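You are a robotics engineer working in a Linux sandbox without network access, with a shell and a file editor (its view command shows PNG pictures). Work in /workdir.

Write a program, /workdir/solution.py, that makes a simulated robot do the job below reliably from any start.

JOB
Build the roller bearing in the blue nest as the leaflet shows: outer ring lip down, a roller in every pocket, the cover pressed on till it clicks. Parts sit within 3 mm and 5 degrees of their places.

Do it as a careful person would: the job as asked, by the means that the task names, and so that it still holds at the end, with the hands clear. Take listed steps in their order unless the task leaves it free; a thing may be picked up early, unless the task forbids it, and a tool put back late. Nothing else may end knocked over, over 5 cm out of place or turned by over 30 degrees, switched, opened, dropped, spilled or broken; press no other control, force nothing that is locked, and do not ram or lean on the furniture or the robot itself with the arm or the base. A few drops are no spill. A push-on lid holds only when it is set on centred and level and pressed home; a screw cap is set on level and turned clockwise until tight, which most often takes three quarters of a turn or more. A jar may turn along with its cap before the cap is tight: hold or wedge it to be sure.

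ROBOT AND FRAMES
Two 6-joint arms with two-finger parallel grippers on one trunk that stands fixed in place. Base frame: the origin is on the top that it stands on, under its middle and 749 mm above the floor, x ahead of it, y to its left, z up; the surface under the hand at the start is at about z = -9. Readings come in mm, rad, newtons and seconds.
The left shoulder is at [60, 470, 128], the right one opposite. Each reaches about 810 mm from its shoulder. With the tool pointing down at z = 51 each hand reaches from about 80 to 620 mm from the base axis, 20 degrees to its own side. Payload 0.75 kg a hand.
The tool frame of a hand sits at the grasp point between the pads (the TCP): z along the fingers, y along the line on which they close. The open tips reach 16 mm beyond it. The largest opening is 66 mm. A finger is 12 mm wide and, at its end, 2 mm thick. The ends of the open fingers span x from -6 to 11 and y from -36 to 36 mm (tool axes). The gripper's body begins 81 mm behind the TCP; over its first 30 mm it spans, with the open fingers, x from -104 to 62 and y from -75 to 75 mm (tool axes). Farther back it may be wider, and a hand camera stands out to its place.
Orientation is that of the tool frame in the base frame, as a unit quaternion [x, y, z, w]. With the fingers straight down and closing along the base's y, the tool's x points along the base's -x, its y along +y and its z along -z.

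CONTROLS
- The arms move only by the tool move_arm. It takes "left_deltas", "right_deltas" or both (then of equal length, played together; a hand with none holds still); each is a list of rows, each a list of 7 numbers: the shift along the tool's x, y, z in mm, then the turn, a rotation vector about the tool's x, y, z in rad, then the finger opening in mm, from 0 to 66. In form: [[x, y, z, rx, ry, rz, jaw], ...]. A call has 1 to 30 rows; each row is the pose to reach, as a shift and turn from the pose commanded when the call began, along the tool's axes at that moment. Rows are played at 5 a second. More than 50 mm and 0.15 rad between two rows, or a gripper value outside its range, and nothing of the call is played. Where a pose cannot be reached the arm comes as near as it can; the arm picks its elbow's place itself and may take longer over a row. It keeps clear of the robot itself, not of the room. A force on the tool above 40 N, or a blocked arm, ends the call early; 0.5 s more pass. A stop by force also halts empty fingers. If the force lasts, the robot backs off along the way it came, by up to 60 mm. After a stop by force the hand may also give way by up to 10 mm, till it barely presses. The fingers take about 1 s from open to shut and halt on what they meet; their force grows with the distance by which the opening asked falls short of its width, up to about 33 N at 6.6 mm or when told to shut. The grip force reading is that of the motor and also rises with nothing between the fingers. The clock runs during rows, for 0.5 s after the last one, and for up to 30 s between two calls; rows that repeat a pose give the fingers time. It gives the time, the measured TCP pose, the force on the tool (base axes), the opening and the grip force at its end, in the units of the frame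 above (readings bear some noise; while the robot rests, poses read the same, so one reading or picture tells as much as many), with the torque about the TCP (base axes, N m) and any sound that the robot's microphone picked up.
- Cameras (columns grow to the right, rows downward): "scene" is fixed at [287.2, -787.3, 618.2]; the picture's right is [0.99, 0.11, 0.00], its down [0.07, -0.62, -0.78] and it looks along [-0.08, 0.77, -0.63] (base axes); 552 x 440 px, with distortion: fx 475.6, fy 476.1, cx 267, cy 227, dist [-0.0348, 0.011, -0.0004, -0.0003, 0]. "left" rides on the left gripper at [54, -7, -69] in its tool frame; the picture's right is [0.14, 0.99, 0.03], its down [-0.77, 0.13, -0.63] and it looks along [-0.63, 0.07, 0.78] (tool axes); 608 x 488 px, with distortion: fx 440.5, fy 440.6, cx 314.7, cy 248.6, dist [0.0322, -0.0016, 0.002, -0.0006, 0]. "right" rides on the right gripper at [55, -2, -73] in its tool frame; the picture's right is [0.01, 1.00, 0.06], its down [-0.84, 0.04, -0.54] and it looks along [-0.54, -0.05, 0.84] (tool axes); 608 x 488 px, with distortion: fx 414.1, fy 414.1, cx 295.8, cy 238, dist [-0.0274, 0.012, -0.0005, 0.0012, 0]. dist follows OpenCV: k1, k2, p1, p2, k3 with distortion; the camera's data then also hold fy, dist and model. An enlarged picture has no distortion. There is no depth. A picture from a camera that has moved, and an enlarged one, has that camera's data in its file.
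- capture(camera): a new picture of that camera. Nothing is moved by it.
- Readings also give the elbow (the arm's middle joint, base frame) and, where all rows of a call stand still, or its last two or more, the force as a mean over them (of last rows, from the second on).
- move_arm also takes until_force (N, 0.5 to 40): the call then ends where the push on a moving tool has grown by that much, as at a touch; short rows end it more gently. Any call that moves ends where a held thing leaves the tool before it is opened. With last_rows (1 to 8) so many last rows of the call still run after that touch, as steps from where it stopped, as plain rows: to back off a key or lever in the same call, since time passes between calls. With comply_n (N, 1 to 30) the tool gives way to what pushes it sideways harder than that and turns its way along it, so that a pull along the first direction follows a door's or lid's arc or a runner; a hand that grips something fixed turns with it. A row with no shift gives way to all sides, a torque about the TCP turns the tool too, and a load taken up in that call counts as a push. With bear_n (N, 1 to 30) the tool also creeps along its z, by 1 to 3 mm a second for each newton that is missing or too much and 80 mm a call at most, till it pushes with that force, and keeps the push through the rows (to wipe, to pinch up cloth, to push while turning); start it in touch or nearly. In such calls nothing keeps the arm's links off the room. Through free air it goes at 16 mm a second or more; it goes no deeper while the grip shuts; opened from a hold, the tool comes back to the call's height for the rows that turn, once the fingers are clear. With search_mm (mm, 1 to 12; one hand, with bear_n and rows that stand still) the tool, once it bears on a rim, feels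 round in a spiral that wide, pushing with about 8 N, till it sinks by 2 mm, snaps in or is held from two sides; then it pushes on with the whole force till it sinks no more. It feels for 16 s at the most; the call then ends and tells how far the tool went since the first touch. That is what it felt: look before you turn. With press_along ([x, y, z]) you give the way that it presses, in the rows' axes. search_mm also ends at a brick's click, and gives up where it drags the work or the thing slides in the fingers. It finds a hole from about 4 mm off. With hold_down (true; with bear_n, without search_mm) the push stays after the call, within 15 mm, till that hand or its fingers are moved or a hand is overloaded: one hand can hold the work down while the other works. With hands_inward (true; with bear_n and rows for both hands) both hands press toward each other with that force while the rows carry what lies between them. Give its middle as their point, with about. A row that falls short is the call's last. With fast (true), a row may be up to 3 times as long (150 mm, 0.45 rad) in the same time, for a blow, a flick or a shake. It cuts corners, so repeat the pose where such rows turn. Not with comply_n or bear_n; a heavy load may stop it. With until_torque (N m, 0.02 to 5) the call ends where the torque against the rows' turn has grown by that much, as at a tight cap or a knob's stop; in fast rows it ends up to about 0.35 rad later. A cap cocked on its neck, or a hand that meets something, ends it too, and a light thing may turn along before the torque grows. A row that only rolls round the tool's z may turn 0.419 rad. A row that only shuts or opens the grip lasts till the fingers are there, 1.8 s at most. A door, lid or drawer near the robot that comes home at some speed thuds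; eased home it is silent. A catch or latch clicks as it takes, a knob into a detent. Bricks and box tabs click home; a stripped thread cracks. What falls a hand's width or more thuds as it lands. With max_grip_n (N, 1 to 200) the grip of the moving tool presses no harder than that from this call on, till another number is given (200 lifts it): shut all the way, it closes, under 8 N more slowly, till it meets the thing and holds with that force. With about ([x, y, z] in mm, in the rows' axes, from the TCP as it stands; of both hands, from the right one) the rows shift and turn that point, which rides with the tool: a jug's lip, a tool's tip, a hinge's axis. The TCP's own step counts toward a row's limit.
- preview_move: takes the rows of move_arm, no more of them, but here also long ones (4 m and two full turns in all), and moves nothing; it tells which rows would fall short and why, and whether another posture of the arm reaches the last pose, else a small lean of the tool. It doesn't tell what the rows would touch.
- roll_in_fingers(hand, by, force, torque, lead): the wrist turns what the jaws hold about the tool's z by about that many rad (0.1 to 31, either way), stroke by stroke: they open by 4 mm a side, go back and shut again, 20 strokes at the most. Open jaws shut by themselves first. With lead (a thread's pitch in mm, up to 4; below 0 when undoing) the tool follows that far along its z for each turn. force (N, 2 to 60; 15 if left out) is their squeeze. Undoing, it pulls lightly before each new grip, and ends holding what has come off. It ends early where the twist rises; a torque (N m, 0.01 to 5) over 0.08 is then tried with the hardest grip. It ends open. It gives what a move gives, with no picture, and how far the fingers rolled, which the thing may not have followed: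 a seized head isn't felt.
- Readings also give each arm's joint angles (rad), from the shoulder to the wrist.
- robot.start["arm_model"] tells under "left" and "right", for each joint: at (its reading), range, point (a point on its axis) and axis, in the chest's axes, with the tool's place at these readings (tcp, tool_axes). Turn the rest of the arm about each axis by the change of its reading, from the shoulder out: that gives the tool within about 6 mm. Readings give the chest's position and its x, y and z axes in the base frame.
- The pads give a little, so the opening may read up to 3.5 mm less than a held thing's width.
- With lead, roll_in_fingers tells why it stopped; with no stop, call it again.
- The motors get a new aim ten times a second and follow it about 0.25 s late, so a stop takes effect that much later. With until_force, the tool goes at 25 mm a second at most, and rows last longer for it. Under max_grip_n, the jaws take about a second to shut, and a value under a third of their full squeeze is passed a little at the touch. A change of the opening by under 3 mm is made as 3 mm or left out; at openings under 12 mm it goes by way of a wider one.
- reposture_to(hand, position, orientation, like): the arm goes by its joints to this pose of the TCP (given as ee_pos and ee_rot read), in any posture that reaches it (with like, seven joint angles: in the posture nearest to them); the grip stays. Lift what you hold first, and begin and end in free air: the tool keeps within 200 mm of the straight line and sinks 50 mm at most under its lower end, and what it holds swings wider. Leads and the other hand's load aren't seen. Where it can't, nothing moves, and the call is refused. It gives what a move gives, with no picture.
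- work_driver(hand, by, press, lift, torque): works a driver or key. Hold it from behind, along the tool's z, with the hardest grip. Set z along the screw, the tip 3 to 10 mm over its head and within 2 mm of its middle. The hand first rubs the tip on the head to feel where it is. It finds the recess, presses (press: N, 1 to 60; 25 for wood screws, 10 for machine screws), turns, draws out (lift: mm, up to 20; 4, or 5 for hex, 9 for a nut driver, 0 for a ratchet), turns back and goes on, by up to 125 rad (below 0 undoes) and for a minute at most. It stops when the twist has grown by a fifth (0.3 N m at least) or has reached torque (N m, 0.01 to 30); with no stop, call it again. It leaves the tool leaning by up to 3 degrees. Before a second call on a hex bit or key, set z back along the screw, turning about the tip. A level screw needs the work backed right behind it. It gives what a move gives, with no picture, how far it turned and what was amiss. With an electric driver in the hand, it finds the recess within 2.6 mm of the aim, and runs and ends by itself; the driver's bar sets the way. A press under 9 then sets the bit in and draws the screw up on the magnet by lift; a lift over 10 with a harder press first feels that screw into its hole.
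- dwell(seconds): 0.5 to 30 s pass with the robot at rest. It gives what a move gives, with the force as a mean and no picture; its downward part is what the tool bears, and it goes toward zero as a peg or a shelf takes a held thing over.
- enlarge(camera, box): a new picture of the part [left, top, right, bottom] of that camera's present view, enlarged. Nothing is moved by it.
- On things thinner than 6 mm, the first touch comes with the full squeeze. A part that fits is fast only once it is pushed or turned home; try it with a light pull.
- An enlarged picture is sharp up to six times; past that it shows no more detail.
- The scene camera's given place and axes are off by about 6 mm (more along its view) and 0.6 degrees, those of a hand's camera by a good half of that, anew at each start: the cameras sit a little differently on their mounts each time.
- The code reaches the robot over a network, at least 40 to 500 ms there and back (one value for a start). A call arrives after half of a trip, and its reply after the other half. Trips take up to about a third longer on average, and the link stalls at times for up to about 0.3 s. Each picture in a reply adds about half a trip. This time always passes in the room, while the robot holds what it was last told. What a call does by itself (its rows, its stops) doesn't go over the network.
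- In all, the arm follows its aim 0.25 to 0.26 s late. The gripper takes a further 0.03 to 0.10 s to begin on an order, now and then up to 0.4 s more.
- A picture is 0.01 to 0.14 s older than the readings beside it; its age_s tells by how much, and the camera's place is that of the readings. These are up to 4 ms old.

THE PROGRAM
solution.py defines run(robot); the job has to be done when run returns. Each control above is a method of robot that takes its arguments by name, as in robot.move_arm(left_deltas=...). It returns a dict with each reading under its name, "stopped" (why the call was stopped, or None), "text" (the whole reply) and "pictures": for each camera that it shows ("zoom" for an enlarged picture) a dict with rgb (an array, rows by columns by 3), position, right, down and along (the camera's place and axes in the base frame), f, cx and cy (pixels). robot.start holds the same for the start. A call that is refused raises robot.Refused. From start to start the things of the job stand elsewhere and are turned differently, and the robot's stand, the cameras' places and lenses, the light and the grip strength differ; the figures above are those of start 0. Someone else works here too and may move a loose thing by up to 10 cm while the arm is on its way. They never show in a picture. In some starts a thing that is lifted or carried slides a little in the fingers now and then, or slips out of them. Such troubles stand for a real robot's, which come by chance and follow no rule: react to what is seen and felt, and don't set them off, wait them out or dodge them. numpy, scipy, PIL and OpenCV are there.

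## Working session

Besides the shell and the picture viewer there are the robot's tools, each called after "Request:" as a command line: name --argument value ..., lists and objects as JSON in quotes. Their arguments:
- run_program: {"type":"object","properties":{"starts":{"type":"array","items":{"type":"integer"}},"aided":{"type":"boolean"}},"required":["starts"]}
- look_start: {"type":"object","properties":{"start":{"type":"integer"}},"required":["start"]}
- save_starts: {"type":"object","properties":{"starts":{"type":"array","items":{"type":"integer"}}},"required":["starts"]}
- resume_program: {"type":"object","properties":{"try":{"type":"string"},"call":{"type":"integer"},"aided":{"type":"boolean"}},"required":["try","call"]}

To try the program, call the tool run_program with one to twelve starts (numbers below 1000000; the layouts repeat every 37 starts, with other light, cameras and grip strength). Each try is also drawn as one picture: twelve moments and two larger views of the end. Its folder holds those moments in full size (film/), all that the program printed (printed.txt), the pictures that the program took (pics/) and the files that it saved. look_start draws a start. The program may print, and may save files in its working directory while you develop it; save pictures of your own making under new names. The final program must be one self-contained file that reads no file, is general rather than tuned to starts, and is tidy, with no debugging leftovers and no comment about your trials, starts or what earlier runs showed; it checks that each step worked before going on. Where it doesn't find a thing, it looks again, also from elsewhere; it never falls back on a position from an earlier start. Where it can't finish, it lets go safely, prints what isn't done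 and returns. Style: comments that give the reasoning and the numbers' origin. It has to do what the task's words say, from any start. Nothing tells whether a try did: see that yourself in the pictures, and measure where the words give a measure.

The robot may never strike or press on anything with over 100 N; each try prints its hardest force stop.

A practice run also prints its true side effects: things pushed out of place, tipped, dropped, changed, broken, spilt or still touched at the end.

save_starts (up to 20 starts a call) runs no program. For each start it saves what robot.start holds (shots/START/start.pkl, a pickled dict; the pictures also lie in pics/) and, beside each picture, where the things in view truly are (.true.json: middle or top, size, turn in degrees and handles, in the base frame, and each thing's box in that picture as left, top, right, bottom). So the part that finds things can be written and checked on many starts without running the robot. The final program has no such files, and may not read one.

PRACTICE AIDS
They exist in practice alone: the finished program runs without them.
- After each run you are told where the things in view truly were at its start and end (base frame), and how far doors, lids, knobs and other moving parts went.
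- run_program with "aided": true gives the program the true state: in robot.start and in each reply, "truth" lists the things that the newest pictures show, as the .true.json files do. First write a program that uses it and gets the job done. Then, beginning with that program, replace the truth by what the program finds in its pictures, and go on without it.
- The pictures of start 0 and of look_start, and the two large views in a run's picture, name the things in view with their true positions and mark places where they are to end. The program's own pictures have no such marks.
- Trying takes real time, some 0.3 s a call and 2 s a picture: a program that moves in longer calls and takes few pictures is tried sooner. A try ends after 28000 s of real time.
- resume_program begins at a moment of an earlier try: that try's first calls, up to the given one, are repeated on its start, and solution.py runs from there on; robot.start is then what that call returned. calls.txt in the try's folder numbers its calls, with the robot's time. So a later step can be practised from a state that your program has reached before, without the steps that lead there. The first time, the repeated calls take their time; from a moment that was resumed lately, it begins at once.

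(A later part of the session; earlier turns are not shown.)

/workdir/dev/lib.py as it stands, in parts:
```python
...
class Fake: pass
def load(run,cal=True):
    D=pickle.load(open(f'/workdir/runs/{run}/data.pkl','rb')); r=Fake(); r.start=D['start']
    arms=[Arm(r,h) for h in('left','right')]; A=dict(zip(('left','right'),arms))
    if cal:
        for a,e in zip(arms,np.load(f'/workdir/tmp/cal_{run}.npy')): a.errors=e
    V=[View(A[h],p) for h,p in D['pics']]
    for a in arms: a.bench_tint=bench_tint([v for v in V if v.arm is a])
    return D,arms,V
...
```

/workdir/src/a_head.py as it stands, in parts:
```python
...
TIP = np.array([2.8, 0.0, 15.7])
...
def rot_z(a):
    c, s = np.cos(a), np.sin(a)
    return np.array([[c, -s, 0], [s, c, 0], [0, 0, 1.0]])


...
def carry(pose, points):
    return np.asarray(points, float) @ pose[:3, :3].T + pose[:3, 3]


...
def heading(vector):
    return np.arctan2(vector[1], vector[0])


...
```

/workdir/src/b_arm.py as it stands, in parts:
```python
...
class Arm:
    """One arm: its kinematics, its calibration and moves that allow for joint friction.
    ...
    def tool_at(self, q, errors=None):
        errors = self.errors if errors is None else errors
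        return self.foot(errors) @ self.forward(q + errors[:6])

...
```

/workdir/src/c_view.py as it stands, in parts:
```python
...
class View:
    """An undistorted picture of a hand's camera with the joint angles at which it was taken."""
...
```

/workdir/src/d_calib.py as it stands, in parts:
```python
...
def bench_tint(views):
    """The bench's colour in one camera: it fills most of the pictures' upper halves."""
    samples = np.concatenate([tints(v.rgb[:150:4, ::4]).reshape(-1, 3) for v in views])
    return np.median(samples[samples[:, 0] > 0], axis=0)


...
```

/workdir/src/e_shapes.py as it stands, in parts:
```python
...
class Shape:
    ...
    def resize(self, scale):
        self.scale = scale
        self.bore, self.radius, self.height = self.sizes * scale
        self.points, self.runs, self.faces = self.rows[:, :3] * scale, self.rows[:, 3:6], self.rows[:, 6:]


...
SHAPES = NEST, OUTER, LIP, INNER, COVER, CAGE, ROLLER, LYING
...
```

View /workdir/tmp/m1.png

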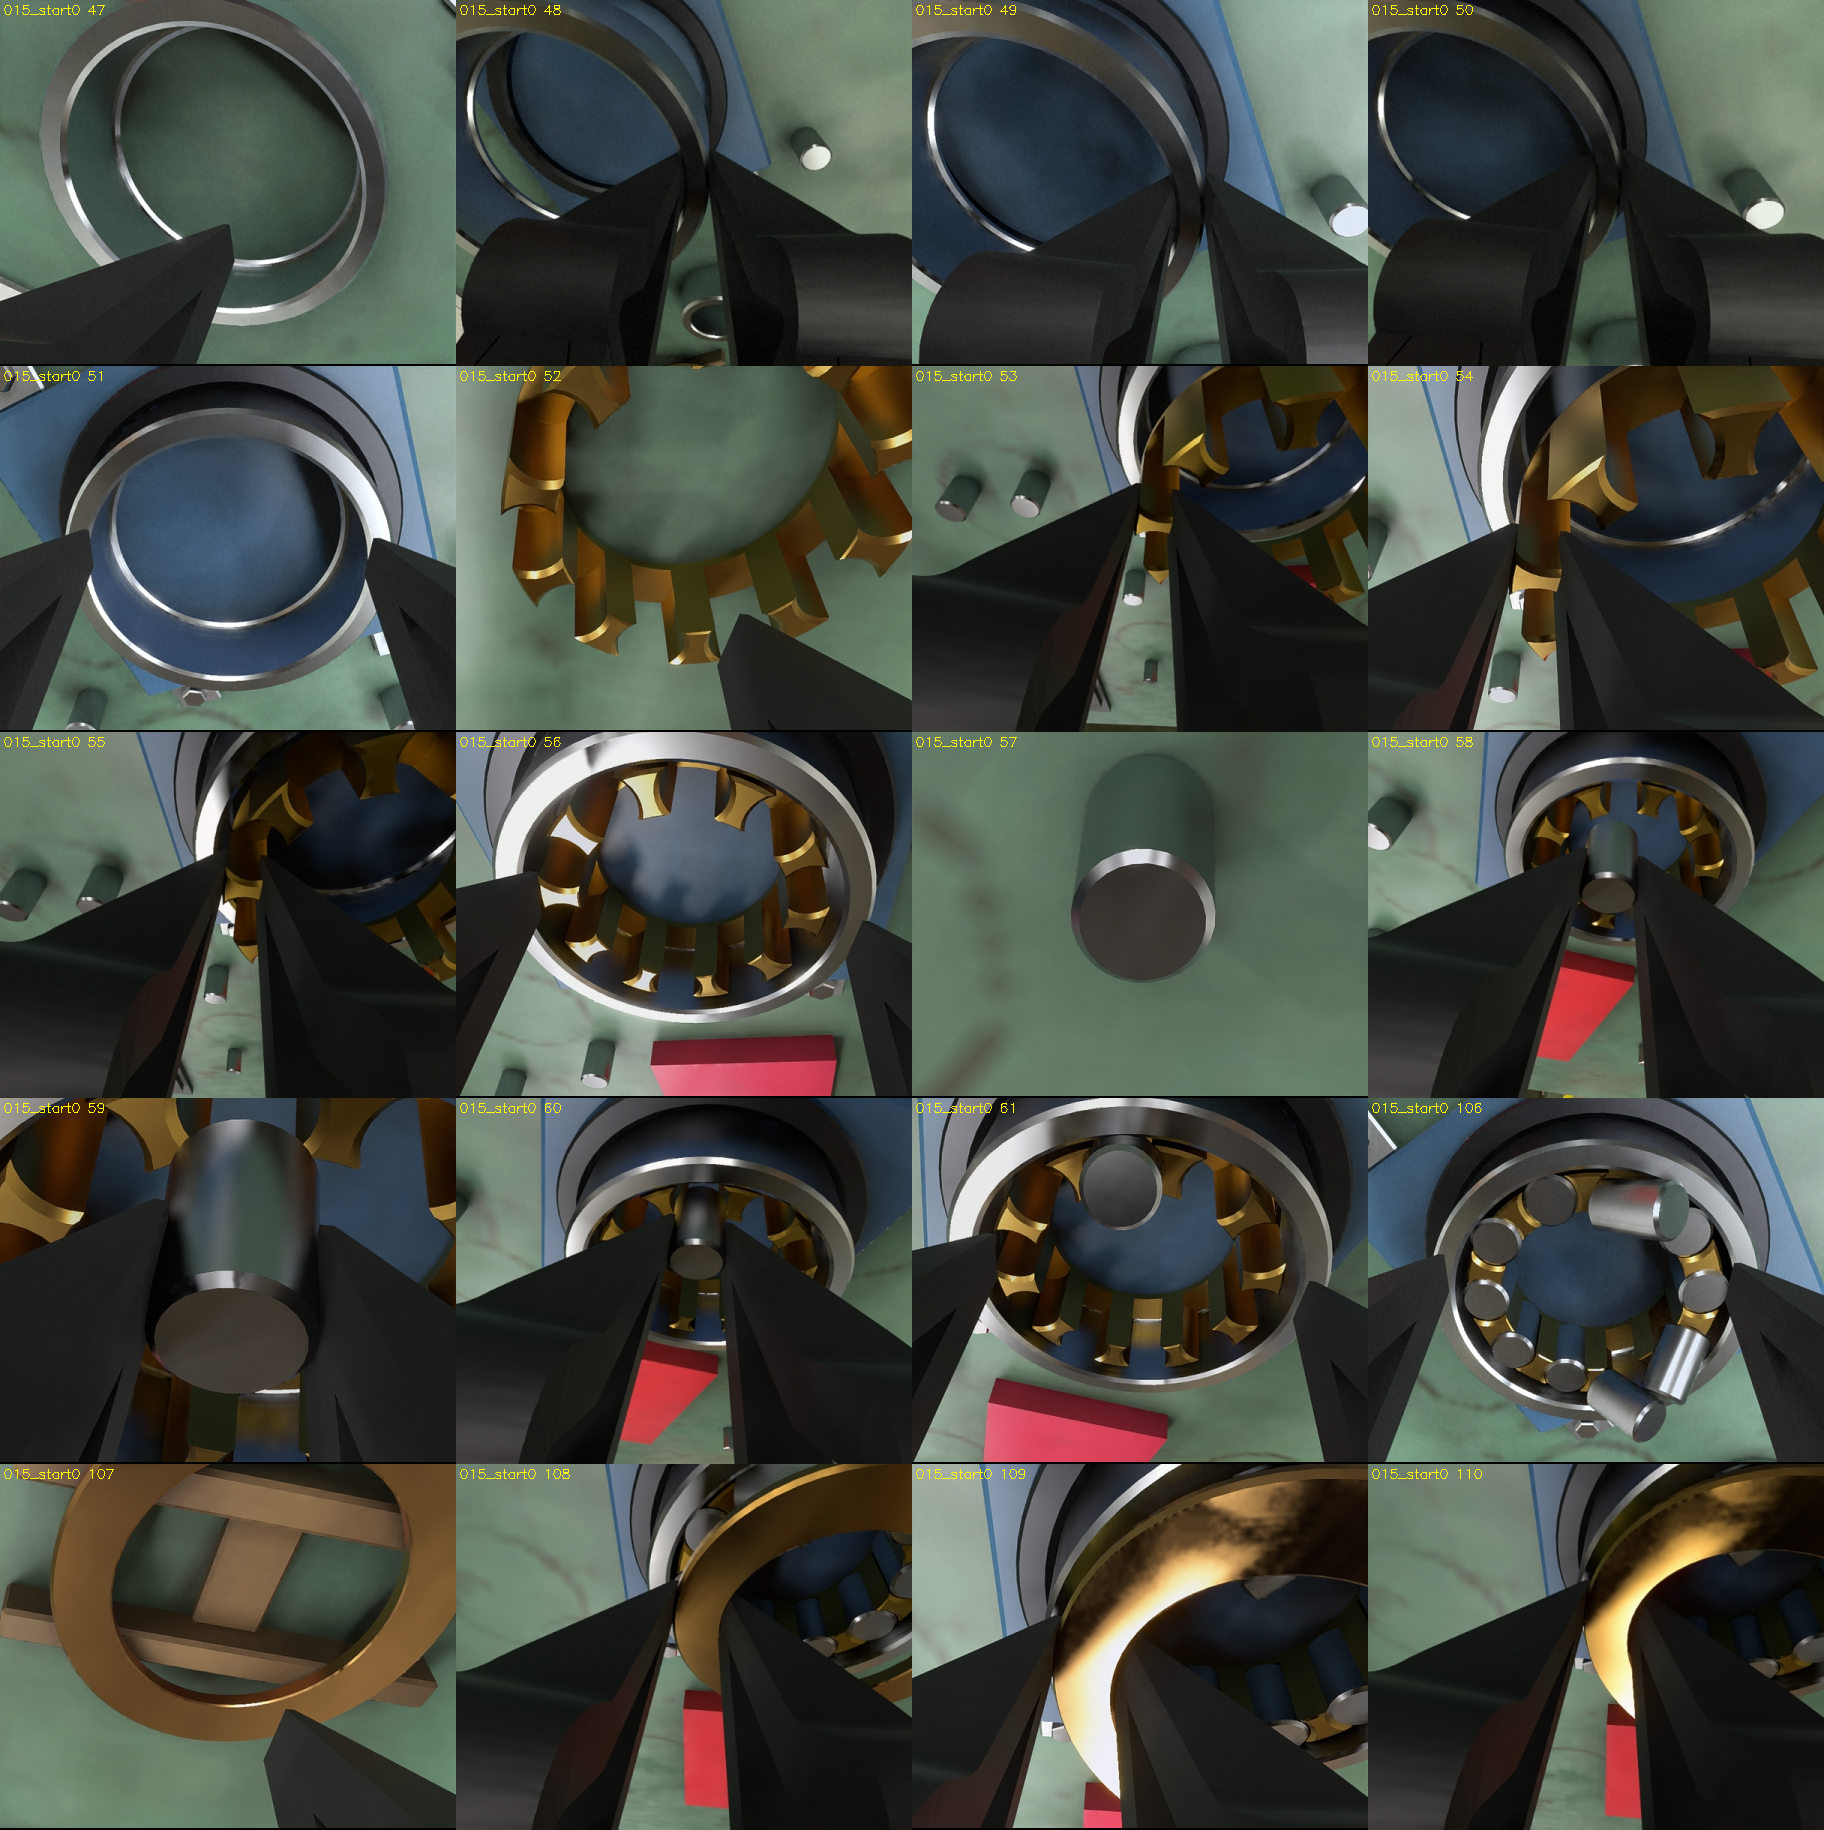

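```bash
cd /workdir && for r in 0 22; do grep -E 'down|open|lean|   see roller|!' runs/015_start$r/printed.txt | awk '{$1=""; printf "%s%s", ($0~/lean/?"\n":""), $0}' | sed -E 's/roll \[[^]]*\]  ?see roller \[[^]]*\] [0-9.]+//; s/(\[[-0-9.]+ [-0-9.]+ [-0-9.]+) [^]]*\]/\1]/g; s/None//' | cut -c1-170; done; cat >> dev/lib.py <<'E'
def log(run):
    D=pickle.load(open(f'/workdir/runs/{run}/log.pkl','rb')); r=Fake(); r.start=D['start']
    arms=[Arm(r,h) for h in('left','right')]; D['A']=dict(zip(('left','right'),arms))
    for a,e in zip(arms,D['errors']): a.errors=e
    for s in SHAPES: s.resize(D['scale'])
    fs=[f for f in sorted(glob.glob(f'/workdir/runs/{run}/pics/*.png'),key=lambda f:int(f.split('/')[-1].split('_')[0])) if '/000_' not in f]
    def view(n):
        d=D['views'][n-1]; v=View(D['A'][d['hand']],dict(d['pic'],rgb=cv2.imread(fs[n-1])[...,::-1])); v.width=d['width']; v.info=d['info']; return v
    D['view']=view; D['arms']=arms
    for a in arms: a.bench_tint=bench_tint([view(n) for n in range(1,47) if D['views'][n-1]['hand']==a.hand])
    return D
E
python3 - <<'E'
import sys; sys.path[:0]=['/workdir/dev']
from lib import *
D=log('015_start0')
for h,n,q,w,f,t in D['sends']:
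    if n in (58,59,60,63,64,65):
        a=D['A'][h]; T=a.tool_at(q); p=carry(T,TIP)-D['nest'][:3,3]; b=heading(D['nest'][:3,3]-a.shoulder)
        print(n,h[0],p@rot_z(b),(q*1000).round(1),f)
E
```

```text
 outer ring [436.9 -140.9 -0.2] right 0.67 lean 0.00 roll [3.00 -4.00] down False [-0.2 0.6 1.7]  open [0.6 0.1 1.8]
 cage [50.4 198.8 0.7] left 1.40 lean -12.00 roll [13.00 -33.00] down False [-0.7 -1.9 4.8]  open [-0.5 -1.8 4.3]
 roller [382.6 31.9 0.0] left 1.00 lean -12.00  down False [1.6 -3.8 5.2]  open [1.7 -4.1 5.2] see roller [-0.1 -0.3 0.0] 0.28
 roller [465.9 -330.9 0.0] right 0.00 lean 0.00  down True [1.8 1.9 5.6]  open [1.0 1.6 2.8] see roller [-11.4 16.9 -0.0] 0.35
 roller [230.1 -191.5 -0.1] right 0.00 lean 0.00  down True [0.5 0.3 -0.1]  open [1.2 -0.1 -0.0] see roller [-0.1 2.3 0.0] 0.83
 roller [133.5 -105.0 0.1] right 0.00 lean 0.00  down True [0.2 0.1 -0.6]  open [0.1 0.1 -0.6] see roller [0.4 -2.1 0.0] 0.55
 roller [188.3 6.9 0.2] right 0.07 lean 0.00  down True [0.4 -0.1 0.1]  open [0.2 -0.7 -0.7] see roller [0.4 0.1 0.0] 0.76
 roller [232.1 67.6 0.2] left 1.00 lean -12.00  down True [3.4 -1.1 7.3]  open [5.4 -0.3 7.2] see roller [-13.3 -0.9 -0.0] 0.35
 roller [239.3 -372.1 0.5] right 0.00 lean 0.00  down True [-0.2 -0.4 1.1]  open [0.1 -0.4 0.5] see roller [0.3 -0.1 0.0] 0.79
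 roller [163.9 -232.0 0.1] right 0.00 lean 0.00  down True [0.2 -0.3 2.1]  open [-1.3 -2.0 -0.3] see roller [-0.3 -1.2 0.0] 0.82
 roller [177.0 -99.8 0.1] right 0.03 lean 0.00  down False [2.0 2.1 5.3]  open [2.3 1.9 5.3] see roller [1.4 1.5 0.0] 0.76
 roller [178.3 -311.4 -0.1] right 0.46 lean 0.00  down True [0.9 1.2 4.5]  open [3.6 -0.1 4.3] see roller [0.0 0.5 0.0] 0.77
 cover [330.4 251.9 13.1] left 1.32 lean -12.00 roll [-39.00 -23.00] down False [-5.0 -1.8 2.1]  open [-0.7 -1.5 2.2] ! left stopped in row 8 (left hand): the force on th
 inner ring [269.1 122.6 0.4] left 2.21 lean -12.00 roll [-4.00 5.00] down True [2.2 -3.7 20.6]  open [2.5 -4.1 20.6]

 outer ring [231.6 155.4 -0.0] left 2.72 lean 0.00 roll [-1.00 43.00] ! left stopped in row 7 (left hand): the held thing left the tool; the commanded pose is now the mea
 cage [359.5 121.9 0.1] left 0.67 lean 0.00 roll [-16.00 53.00] down True [0.8 0.1 1.6]  open [0.3 -0.2 1.5]
 roller [423.7 50.9 -0.3] left 1.13 lean -12.00  down True [0.0 0.0 0.1]  open [0.4 -0.0 -0.2] see roller [0.7 0.0 0.0] 0.82
 roller [189.2 52.1 0.2] left 0.07 lean 0.00  down True [-0.3 -1.2 1.6]  open [0.0 -0.8 0.9] see roller [-0.1 -1.1 0.0] 0.82
 roller [404.7 -101.8 -0.2] right 0.04 lean 0.00  down True [0.4 -0.2 -1.5]  open [0.5 0.4 -3.1] see roller [0.2 -0.5 0.0] 0.79
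 roller [121.9 -341.1 0.1] right 1.88 lean -12.00  down True [0.7 0.1 0.5]  open [1.1 0.5 -1.0] see roller [0.7 0.1 0.0] 0.77
 roller [377.7 -133.8 -0.3] right 0.00 lean 0.00  down True [0.2 0.4 0.5]  open [-0.2 0.7 0.4] see roller [15.5 -14.9 0.0] 0.78
 roller [150.3 -107.1 -0.3] right 0.00 lean 0.00  down True [0.2 0.3 1.1]  open [0.3 0.0 -0.4] see roller [-0.0 0.4 0.0] 0.78
 roller [368.3 -210.2 0.1] right 0.00 lean 0.00  down True [0.0 0.4 0.3]  open [-0.3 0.2 -1.2] see roller [-0.2 0.5 0.0] 0.79
 roller [306.4 -464.3 0.7] right 0.54 lean 0.00  down True [0.0 -1.2 -1.4]  open [-0.3 -1.5 -4.1] see roller [-0.0 -0.2 0.0] 0.79
 roller [176.9 -275.3 0.4] right 1.00 lean -12.00  down True [-0.2 -0.2 1.6]  open [-0.4 -0.4 -0.9] see roller [1.0 0.4 0.0] 0.78
 roller [389.7 -358.2 -0.3] right 1.00 lean -12.00  down True [0.2 0.1 -0.3]  open [0.7 -0.4 -0.8] see roller [15.9 -14.5 0.0] 0.77
 cover [547.5 237.3 12.0] left 0.83 lean 0.00 roll [-54.00 -50.00] down True [-0.3 -0.2 -0.1]  open [0.2 -0.7 -0.2] ! left stopped in row 5 (left hand): the force on the 
 inner ring [230.6 312.7 0.2] left 1.00 lean -12.00 roll [-4.00 2.00] down True [3.0 -6.1 13.4]  open [0.6 -2.6 3.2]
58 l [-37.45  -4.92  51.4 ] [1164.7  524.2 1357.5   -6.4 1086.2  -87.3] [-0.1 -2.4  4.2]
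58 l [-37.69  -3.98  47.25] [1163.1  532.8 1356.4   -6.9 1085.8  -84.3] [-4.9  9.8  0.2]
58 l [-36.07  -2.66  47.98] [1160.5  534.5 1351.5   -6.6 1084.6  -88.6] [-5.6 12.9 -1.8]
58 l [-33.5   -2.96  53.71] [1160.7  522.4 1355.4   -5.5 1071.1  -88.4] [  6.2 -16.   -2.4]
58 l [-37.88  -2.91  47.1 ] [1160.7  527.4 1367.3   -5.5 1073.1  -92.8] [ 1.1 -1.1  3.5]
58 l [-38.09  -2.9   46.15] [1160.8  532.6 1360.6   -6.2 1081.7  -89.6] [-5.3 12.3  0.2]
58 l [-35.76  -2.64  48.42] [1159.9  531.2 1356.4   -5.  1077.3  -89.3] [ 1.3 -1.6 -6.2]
58 l [-34.89  -3.77  51.04] [1162.2  528.4 1352.7   -5.3 1079.5  -91.4] [ 2.5 -6.1 -5.2]
58 l [-34.58  -4.14  51.46] [1162.3  528.3 1351.6   -3.7 1079.7  -89.1] [  5.2 -11.3  -2.1]
59 l [-31.45  -4.05  38.26] [1162.5  550.8 1359.9   -4.4 1044.4  -86.9] [ 1.4 -3.7 14. ]
60 l [-31.11  -4.07  38.27] [1163.   550.8 1360.1   -5.7 1042.5  -85.9] [ 1.2 -3.1  0.4]
60 l [-29.53  -4.41  44.27] [1163.   550.5 1339.2   -4.3 1065.4  -88.1] [-0.5  0.2 -6.7]
60 l [-23.01   3.46  50.49] [1149.3  563.4 1295.8   -6.5 1091.6 -102.3] [-6.1 13.3 -0.7]
63 r [-34.18   8.39  51.92] [1099.5  381.1 1564.7   15.1 1191.8   14.5] [1.2 0.4 3.5]
63 r [-36.52   8.51  50.03] [1097.9  380.8 1572.    19.6 1191.6   13.8] [1.1 2.7 2.2]
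63 r [-36.51   8.07  50.03] [1096.8  380.8 1572.    19.6 1191.6   14.5] [-4.8 -8.5 -1. ]
63 r [-35.26   7.78  51.73] [1097.1  380.2 1566.8   17.3 1194.    15.7] [-5.  -9.6 -1. ]
63 r [-35.22   7.91  51.73] [1097.4  380.4 1566.6   17.3 1194.1   16. ] [-4.6 -7.3 -1.2]
64 r [-33.03   7.65  40.15] [1097.9  399.9 1576.9   15.3 1160.7   18.6] [ 1.6  0.8 10.2]
65 r [-33.67   8.26  37.35] [1098.4  404.  1580.4   17.6 1156.5   18. ] [1.3 1.  4.1]
65 r [-31.96   8.24  48.91] [1097.6  387.3 1565.5   18.3 1178.2   20.2] [ 0.9  2.4 -5.5]
65 r [-27.09   0.31  60.43] [1079.4  386.6 1525.7   19.  1216.2    2.4] [ 0.9  1.5 -5.7]
```

```bash
cd /workdir && wc -l src/*.py dev/*.py && cat build.sh && cat src/a_head.py src/b_arm.py
```

```text
  110 src/a_head.py
  204 src/b_arm.py
  139 src/c_view.py
   93 src/d_calib.py
  133 src/e_shapes.py
  167 src/f_bench.py
  231 src/g_job.py
   82 dev/ba0.py
   18 dev/cam.py
   35 dev/hooks.py
   26 dev/kin.py
   37 dev/lib.py
   24 dev/t_fine.py
   26 dev/t_grip.py
   11 dev/t_hyst.py
   20 dev/t_survey.py
 1356 total
#!/bin/bash
cd /workdir
if [ "$1" = final ]; then cat src/[a-z]_*.py | grep -v '#DBG' > solution.py; else cat src/[a-z]_*.py dev/hooks.py $@ > solution.py; fi
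python3 -c "import solution"
"""Builds the roller bearing in the blue nest."""
from functools import cached_property

import cv2
import numpy as np
from scipy import ndimage
from scipy.spatial import cKDTree
from scipy.spatial.transform import Rotation

UP = np.array([0.0, 0.0, 1.0])
OPEN = 66.0
# The middle between the fingertips' ends in the tool frame, as the hands' cameras show it.
TIP = np.array([2.8, 0.0, 15.7])


# ---------------------------------------------------------------- geometry

def rot_z(a):
    c, s = np.cos(a), np.sin(a)
    return np.array([[c, -s, 0], [s, c, 0], [0, 0, 1.0]])


def rot_y(a):
    c, s = np.cos(a), np.sin(a)
    return np.array([[c, 0, s], [0, 1.0, 0], [-s, 0, c]])


def rot_of(vector):
    return cv2.Rodrigues(np.asarray(vector, float))[0]


def turn_of(rot):
    return Rotation.from_matrix(rot).as_rotvec()


def pose_of(place=(0, 0, 0), rot=None):
    pose = np.eye(4)
    pose[:3, 3] = place
    if rot is not None:
        pose[:3, :3] = rot
    return pose


def inverse(pose):
    return pose_of(-pose[:3, :3].T @ pose[:3, 3], pose[:3, :3].T)


def carry(pose, points):
    return np.asarray(points, float) @ pose[:3, :3].T + pose[:3, 3]


def shifted(pose, by):
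    return pose_of(pose[:3, 3] + by, pose[:3, :3])


def at_height(pose, z):
    return shifted(pose, UP * (z - pose[2, 3]))


def nudged(pose, step):
    """The pose shifted by step[:3] and turned about its own origin by step[3:]."""
    return pose_of(pose[:3, 3] + step[:3], rot_of(step[3:6]) @ pose[:3, :3])


def step_between(a, b):
    return np.r_[b[:3, 3] - a[:3, 3], turn_of(b[:3, :3] @ a[:3, :3].T)]


def lean_of(pose):
    return np.arccos(np.clip(pose[2, 2], -1, 1))


def heading(vector):
    return np.arctan2(vector[1], vector[0])


def unit(angle):
    return np.stack([np.cos(angle), np.sin(angle), np.zeros_like(angle)], -1)


def wrap(angle, period=2 * np.pi):
    return (angle + period / 2) % period - period / 2


def apart(a, b):
    """Distance seen from above."""
    d = np.asarray(a)[..., :2] - np.asarray(b)[..., :2]
    return np.hypot(d[..., 0], d[..., 1])


def tool_rot(yaw, lean=0.0):
    """Fingers down, the camera looking toward yaw; lean swings the fingertips that way."""
    return rot_z(yaw) @ rot_y(np.pi - lean)


def finger(side, jaw, backs):
    """Corners of a finger's sections, backs mm behind its end, in the tool frame: it is a wedge
    with an end of 10 by 1.5 mm."""
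    return np.array([TIP + [x * (5 + .27 * back), side * (jaw / 2 + y), -back]
                     for back in backs for x in (-1, 0, 1) for y in (.06 * back, 1.5 + .43 * back)])


def blur(image, sigma):
    return cv2.GaussianBlur(image, (0, 0), sigma)


def vertex(before, at, after):
    """Where the parabola through three neighbouring values peaks."""
    return (before - after) / (2 * np.minimum(before + after - 2 * at, -1e-9))


# ---------------------------------------------------------------- the arms

class Arm:
    """One arm: its kinematics, its calibration and moves that allow for joint friction.

    Poses are true poses in the bench frame (the base frame with z = 0 on the bench)
    unless they are called nominal, which is what the motors read.
    """

    # Spread of the unknowns that the survey finds: six joint zeros (rad), the foot's shift
    # (mm) and lean (rad), the camera's shift (mm) and turn (rad) on its bracket.
    SPREAD = np.array([.015, .01, .01, .05, .05, .05, 2, 2, 2, .005, .005, 3, 3, 3, .005, .005, .005])
    # The joints are springs (N mm per rad) with friction. BAND is half the dead band of each,
    # TRIFLE the change for which a joint is not set going at all (rad).
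    SPRING = np.array([43e3, 145e3, 400e3, 10e3, 37e3, 10e3])
    BAND = np.array([.002, .005, .004, .001, .002, .003])
    TRIFLE = np.array([.0008, .002, .0015, .003, .003, .005])

    def __init__(self, robot, hand):
        self.robot, self.hand = robot, hand
        self.side = 1.0 if hand == "right" else -1.0
        model = robot.start["arm_model"][hand]
        shoulder, elbow, wrist = (np.array(model["point"][i], float) for i in (1, 3, 5))
        self.shoulder = shoulder + np.round(robot.start["chest position"])
        self.upper, self.fore = np.linalg.norm(elbow - shoulder), np.linalg.norm(wrist - elbow)
        self.palm = np.linalg.norm(model["tcp"] - wrist)
        out = unit(self.side * model["at"][0])
        self.crook = np.arctan2((elbow - shoulder) @ out, (elbow - shoulder)[2]) - model["at"][1]
        self.limits = np.delete(np.array(model["range"]), 2, axis=0)
        self.errors = np.zeros(len(self.SPREAD))
        self.load = 0.0
        self.slack = np.zeros(6)
        self.read(robot.start)
        self.aim = self.aim_for(self.q, self.slack)
        self.jaw = OPEN
        self.lens = robot.start["pictures"][hand]
        self.mount = inverse(self.forward(self.q)) @ camera_pose(self.lens)

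    def forward(self, q):
        """Nominal tool pose for six joint angles."""
        rot = rot_z(self.side * q[0]) @ rot_y(q[1])
        place = self.shoulder + (rot @ rot_y(self.crook))[:, 2] * self.upper
        rot = rot @ rot_y(q[2])
        place = place + rot[:, 2] * self.fore
        rot = rot @ rot_z(self.side * q[3]) @ rot_y(q[4]) @ rot_z(self.side * q[5])
        return pose_of(place + rot[:, 2] * self.palm, rot)

    def backward(self, pose):
        """Joint angles (elbow up, wrist unflipped) for a nominal tool pose."""
        wrist = pose[:3, 3] - pose[:3, 2] * self.palm - self.shoulder
        cosine = (wrist @ wrist - self.upper ** 2 - self.fore ** 2) / (2 * self.upper * self.fore)
        bend = np.arccos(np.clip(cosine, -1, 1))
        pitch = (np.arctan2(np.hypot(*wrist[:2]), wrist[2])
                 - np.arctan2(self.fore * np.sin(bend), self.upper + self.fore * np.cos(bend)))
        rest = (rot_z(heading(wrist)) @ rot_y(pitch + bend)).T @ pose[:3, :3]
        return np.array([self.side * heading(wrist), pitch - self.crook, bend + self.crook,
                         self.side * heading(rest[:, 2]), lean_of(rest),
                         self.side * np.arctan2(rest[2, 1], -rest[2, 0])])

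    def foot(self, errors):
        rot = rot_of([errors[9], errors[10], 0])
        return pose_of(self.shoulder + errors[6:9] - rot @ self.shoulder, rot)

    def tool_at(self, q, errors=None):
        errors = self.errors if errors is None else errors
        return self.foot(errors) @ self.forward(q + errors[:6])

    def camera_at(self, q, errors=None):
        errors = self.errors if errors is None else errors
        return self.tool_at(q, errors) @ nudged(self.mount, errors[11:])

    def joints_for(self, pose):
        return self.backward(inverse(self.foot(self.errors)) @ pose) - self.errors[:6]

    @property
    def pose(self):
        return self.tool_at(self.q)

    def read(self, reply):
        rot = Rotation.from_quat(reply[self.hand + "_ee_rot"]).as_matrix()
        self.q = self.backward(pose_of(reply[self.hand + "_ee_pos"], rot))
        self.width = reply[self.hand + "_gripper_width"]
        self.force = np.array(reply[self.hand + "_contact_force"])
        self.reply = reply

    def send(self, aims, **options):
        """Plays joint aims, one a row. False if the robot cut the move short."""
        for first in range(0, len(aims), 30):
            back = inverse(self.forward(self.aim))
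            steps = [back @ self.forward(aim) for aim in aims[first:first + 30]]
            rows = [[*map(float, s[:3, 3]), *map(float, turn_of(s[:3, :3])), float(self.jaw)]
                    for s in steps]
            self.read(self.robot.move_arm(**{self.hand + "_deltas": rows}, **options))
            self.aim = aims[first:first + 30][-1]
            if self.reply["stopped"]:
                self.aim = self.aim_for(self.q, 0)
                return False
        return True

    def levers(self, q):
        """How far the tool's point goes for a turn of each joint: (3, 6), mm per rad."""
        here = self.forward(q)[:3, 3]
        return np.array([self.forward(q + d)[:3, 3] - here for d in np.eye(6) * 1e-5]).T / 1e-5

    def aim_for(self, q, slack):
        """The aim under which the joints come to rest at q, having last turned toward slack."""
        # The arm's own weight sags the shoulder and adds to its friction as it reaches out.
        reach = np.array([0, np.sin(q[1] + self.crook) + .6 * np.sin(q[1] + q[2]), 0, 0, 0, 0])
        return (q + slack * (self.BAND + .009 * reach) - .016 * reach
                + self.load * self.levers(q)[2] / self.SPRING)

    def follow(self, path, hold=1, free=True, **options):
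        """Takes the joints along a path. In free air, what they miss it by corrects the
        reckoning of where they are aimed, which the readings do not tell."""
        turned_at, aims, moved = self.q, [], np.zeros(6, bool)
        for q in path:
            moving = abs(q - turned_at) > self.TRIFLE
            self.slack = np.where(moving, np.sign(q - turned_at), self.slack)
            turned_at, moved = np.where(moving, q, turned_at), moved | moving
            aims.append(np.where(moved, self.aim_for(q, self.slack), self.aim))
        if not self.send(aims + aims[-1:] * hold, **options):
            return False
        if free:
            miss = (path[-1] - self.q) * moved
            self.aim = self.aim - miss + .5 * np.clip(miss, -4 * self.TRIFLE, 4 * self.TRIFLE)
        return True

    def move(self, *poses, speed=150.0, **options):
        """Straight lines through the poses, easing in and out; speed in mm/s."""
        poses = [self.pose, *poses]
        steps = [step_between(a, b) for a, b in zip(poses, poses[1:])]
        # Rows come five a second; 0.075 rad a row leaves room for the easing's peak.
        ends = np.cumsum([0] + [max(np.linalg.norm(s[:3]) * 5 / speed, np.linalg.norm(s[3:]) / .075, 1e-6)
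                                for s in steps])
        count = max(2, int(np.ceil(ends[-1])))
        path = []
        for t in ends[-1] * (1 - np.cos(np.pi * np.arange(1, count + 1) / count)) / 2:
            i = min(np.searchsorted(ends, t), len(steps)) - 1
            path.append(self.joints_for(nudged(poses[i], steps[i] * (t - ends[i]) / (ends[i + 1] - ends[i]))))
        return self.follow(path, **options)

    def settle(self, pose, across=0.7, height=2.0, tries=8):
        """Corrects what is left of a move, in free air. The joints slip in jumps of about a
        millimetre, so it may take several goes."""
        for _ in range(tries):
            miss = step_between(self.pose, pose)
            askew = np.linalg.norm(miss[3:]) > .02
            if np.hypot(*miss[:2]) < across and abs(miss[2]) < height and not askew:
                return True
            goal = self.joints_for(pose)
            if not askew:
                # The wrist is left alone: every joint that turns adds its own jump.
                goal = self.q + np.r_[np.linalg.solve(self.levers(self.q)[:, :3], miss[:3]), 0, 0, 0]
            if not self.follow([(self.q + goal) / 2, goal]):
                return False
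        return False

    def swing(self, start, end):
        """Poses from start to end round the shoulder, with the wrist rolling within its range."""
        polar, tilts = [], []
        for pose in (start, end):
            bearing, yaw = heading(pose[:3, 3] - self.shoulder), heading(pose[:3, 1]) - np.pi / 2
            polar.append([apart(pose[:3, 3], self.shoulder), bearing, pose[2, 3], wrap(yaw - bearing)])
            tilts.append(rot_z(-yaw) @ pose[:3, :3])
        shares, turn = np.linspace(0, 1, 13)[1:], turn_of(tilts[1] @ tilts[0].T)
        return [pose_of(self.shoulder * [1, 1, 0] + radius * unit(bearing) + z * UP,
                        rot_z(bearing + roll) @ rot_of(share * turn) @ tilts[0])
                for share, (radius, bearing, z, roll) in zip(shares, np.linspace(*polar, 13)[1:])]

    def strain(self, pose):
        """A cost for holding the pose: infinite out of reach, and high near full stretch, where
        the arm moves in larger jumps."""
        q = self.joints_for(pose)
        spare = self.upper + self.fore - np.linalg.norm(pose[:3, 3] - pose[:3, 2] * self.palm - self.shoulder)
        room = np.min(np.minimum(q - self.limits[:, 0], self.limits[:, 1] - q))
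        if spare < 8 or room < .04:
            return np.inf
        return (max(80 - spare, 0) / 30) ** 2 + (max(.3 - room, 0) / .2) ** 2 + (q[5] / 2) ** 2

    def set_jaw(self, jaw, **options):
        self.jaw = min(jaw, OPEN)
        return self.send([self.aim] * 2, **options)

    def look(self, at=None):
        """A picture of this hand's camera, enlarged to what holds the given points."""
        if at is not None:
            local = carry(inverse(self.camera_at(self.q)), at)
            pixels = local[:, :2] / local[:, 2:] * self.lens["f"] + [self.lens["cx"], self.lens["cy"]]
            whole = np.array(self.lens["rgb"].shape[1::-1])
            low, high = np.clip([pixels.min(0) - 35, pixels.max(0) + 35], 0, whole)
            size = whole * max(.3, *(high - low) / whole)
            if size[0] < .9 * whole[0]:
                low = np.clip((low + high - size) / 2, 0, whole - size)
                box = np.r_[low, low + size].astype(int).tolist()
                return View(self, self.robot.enlarge(camera=self.hand, box=box)["pictures"]["zoom"])
        return View(self, self.robot.capture(camera=self.hand)["pictures"][self.hand])

    def over(self, radius, bearing, z, roll=0.0, lean=0.0):
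        """A tool pose in polar terms about the shoulder; angles in degrees, toward the middle."""
        angle = self.side * np.radians(bearing)
        place = self.shoulder * [1, 1, 0] + radius * unit(angle) + z * UP
        return pose_of(place, tool_rot(angle + self.side * np.radians(roll), np.radians(lean)))
```

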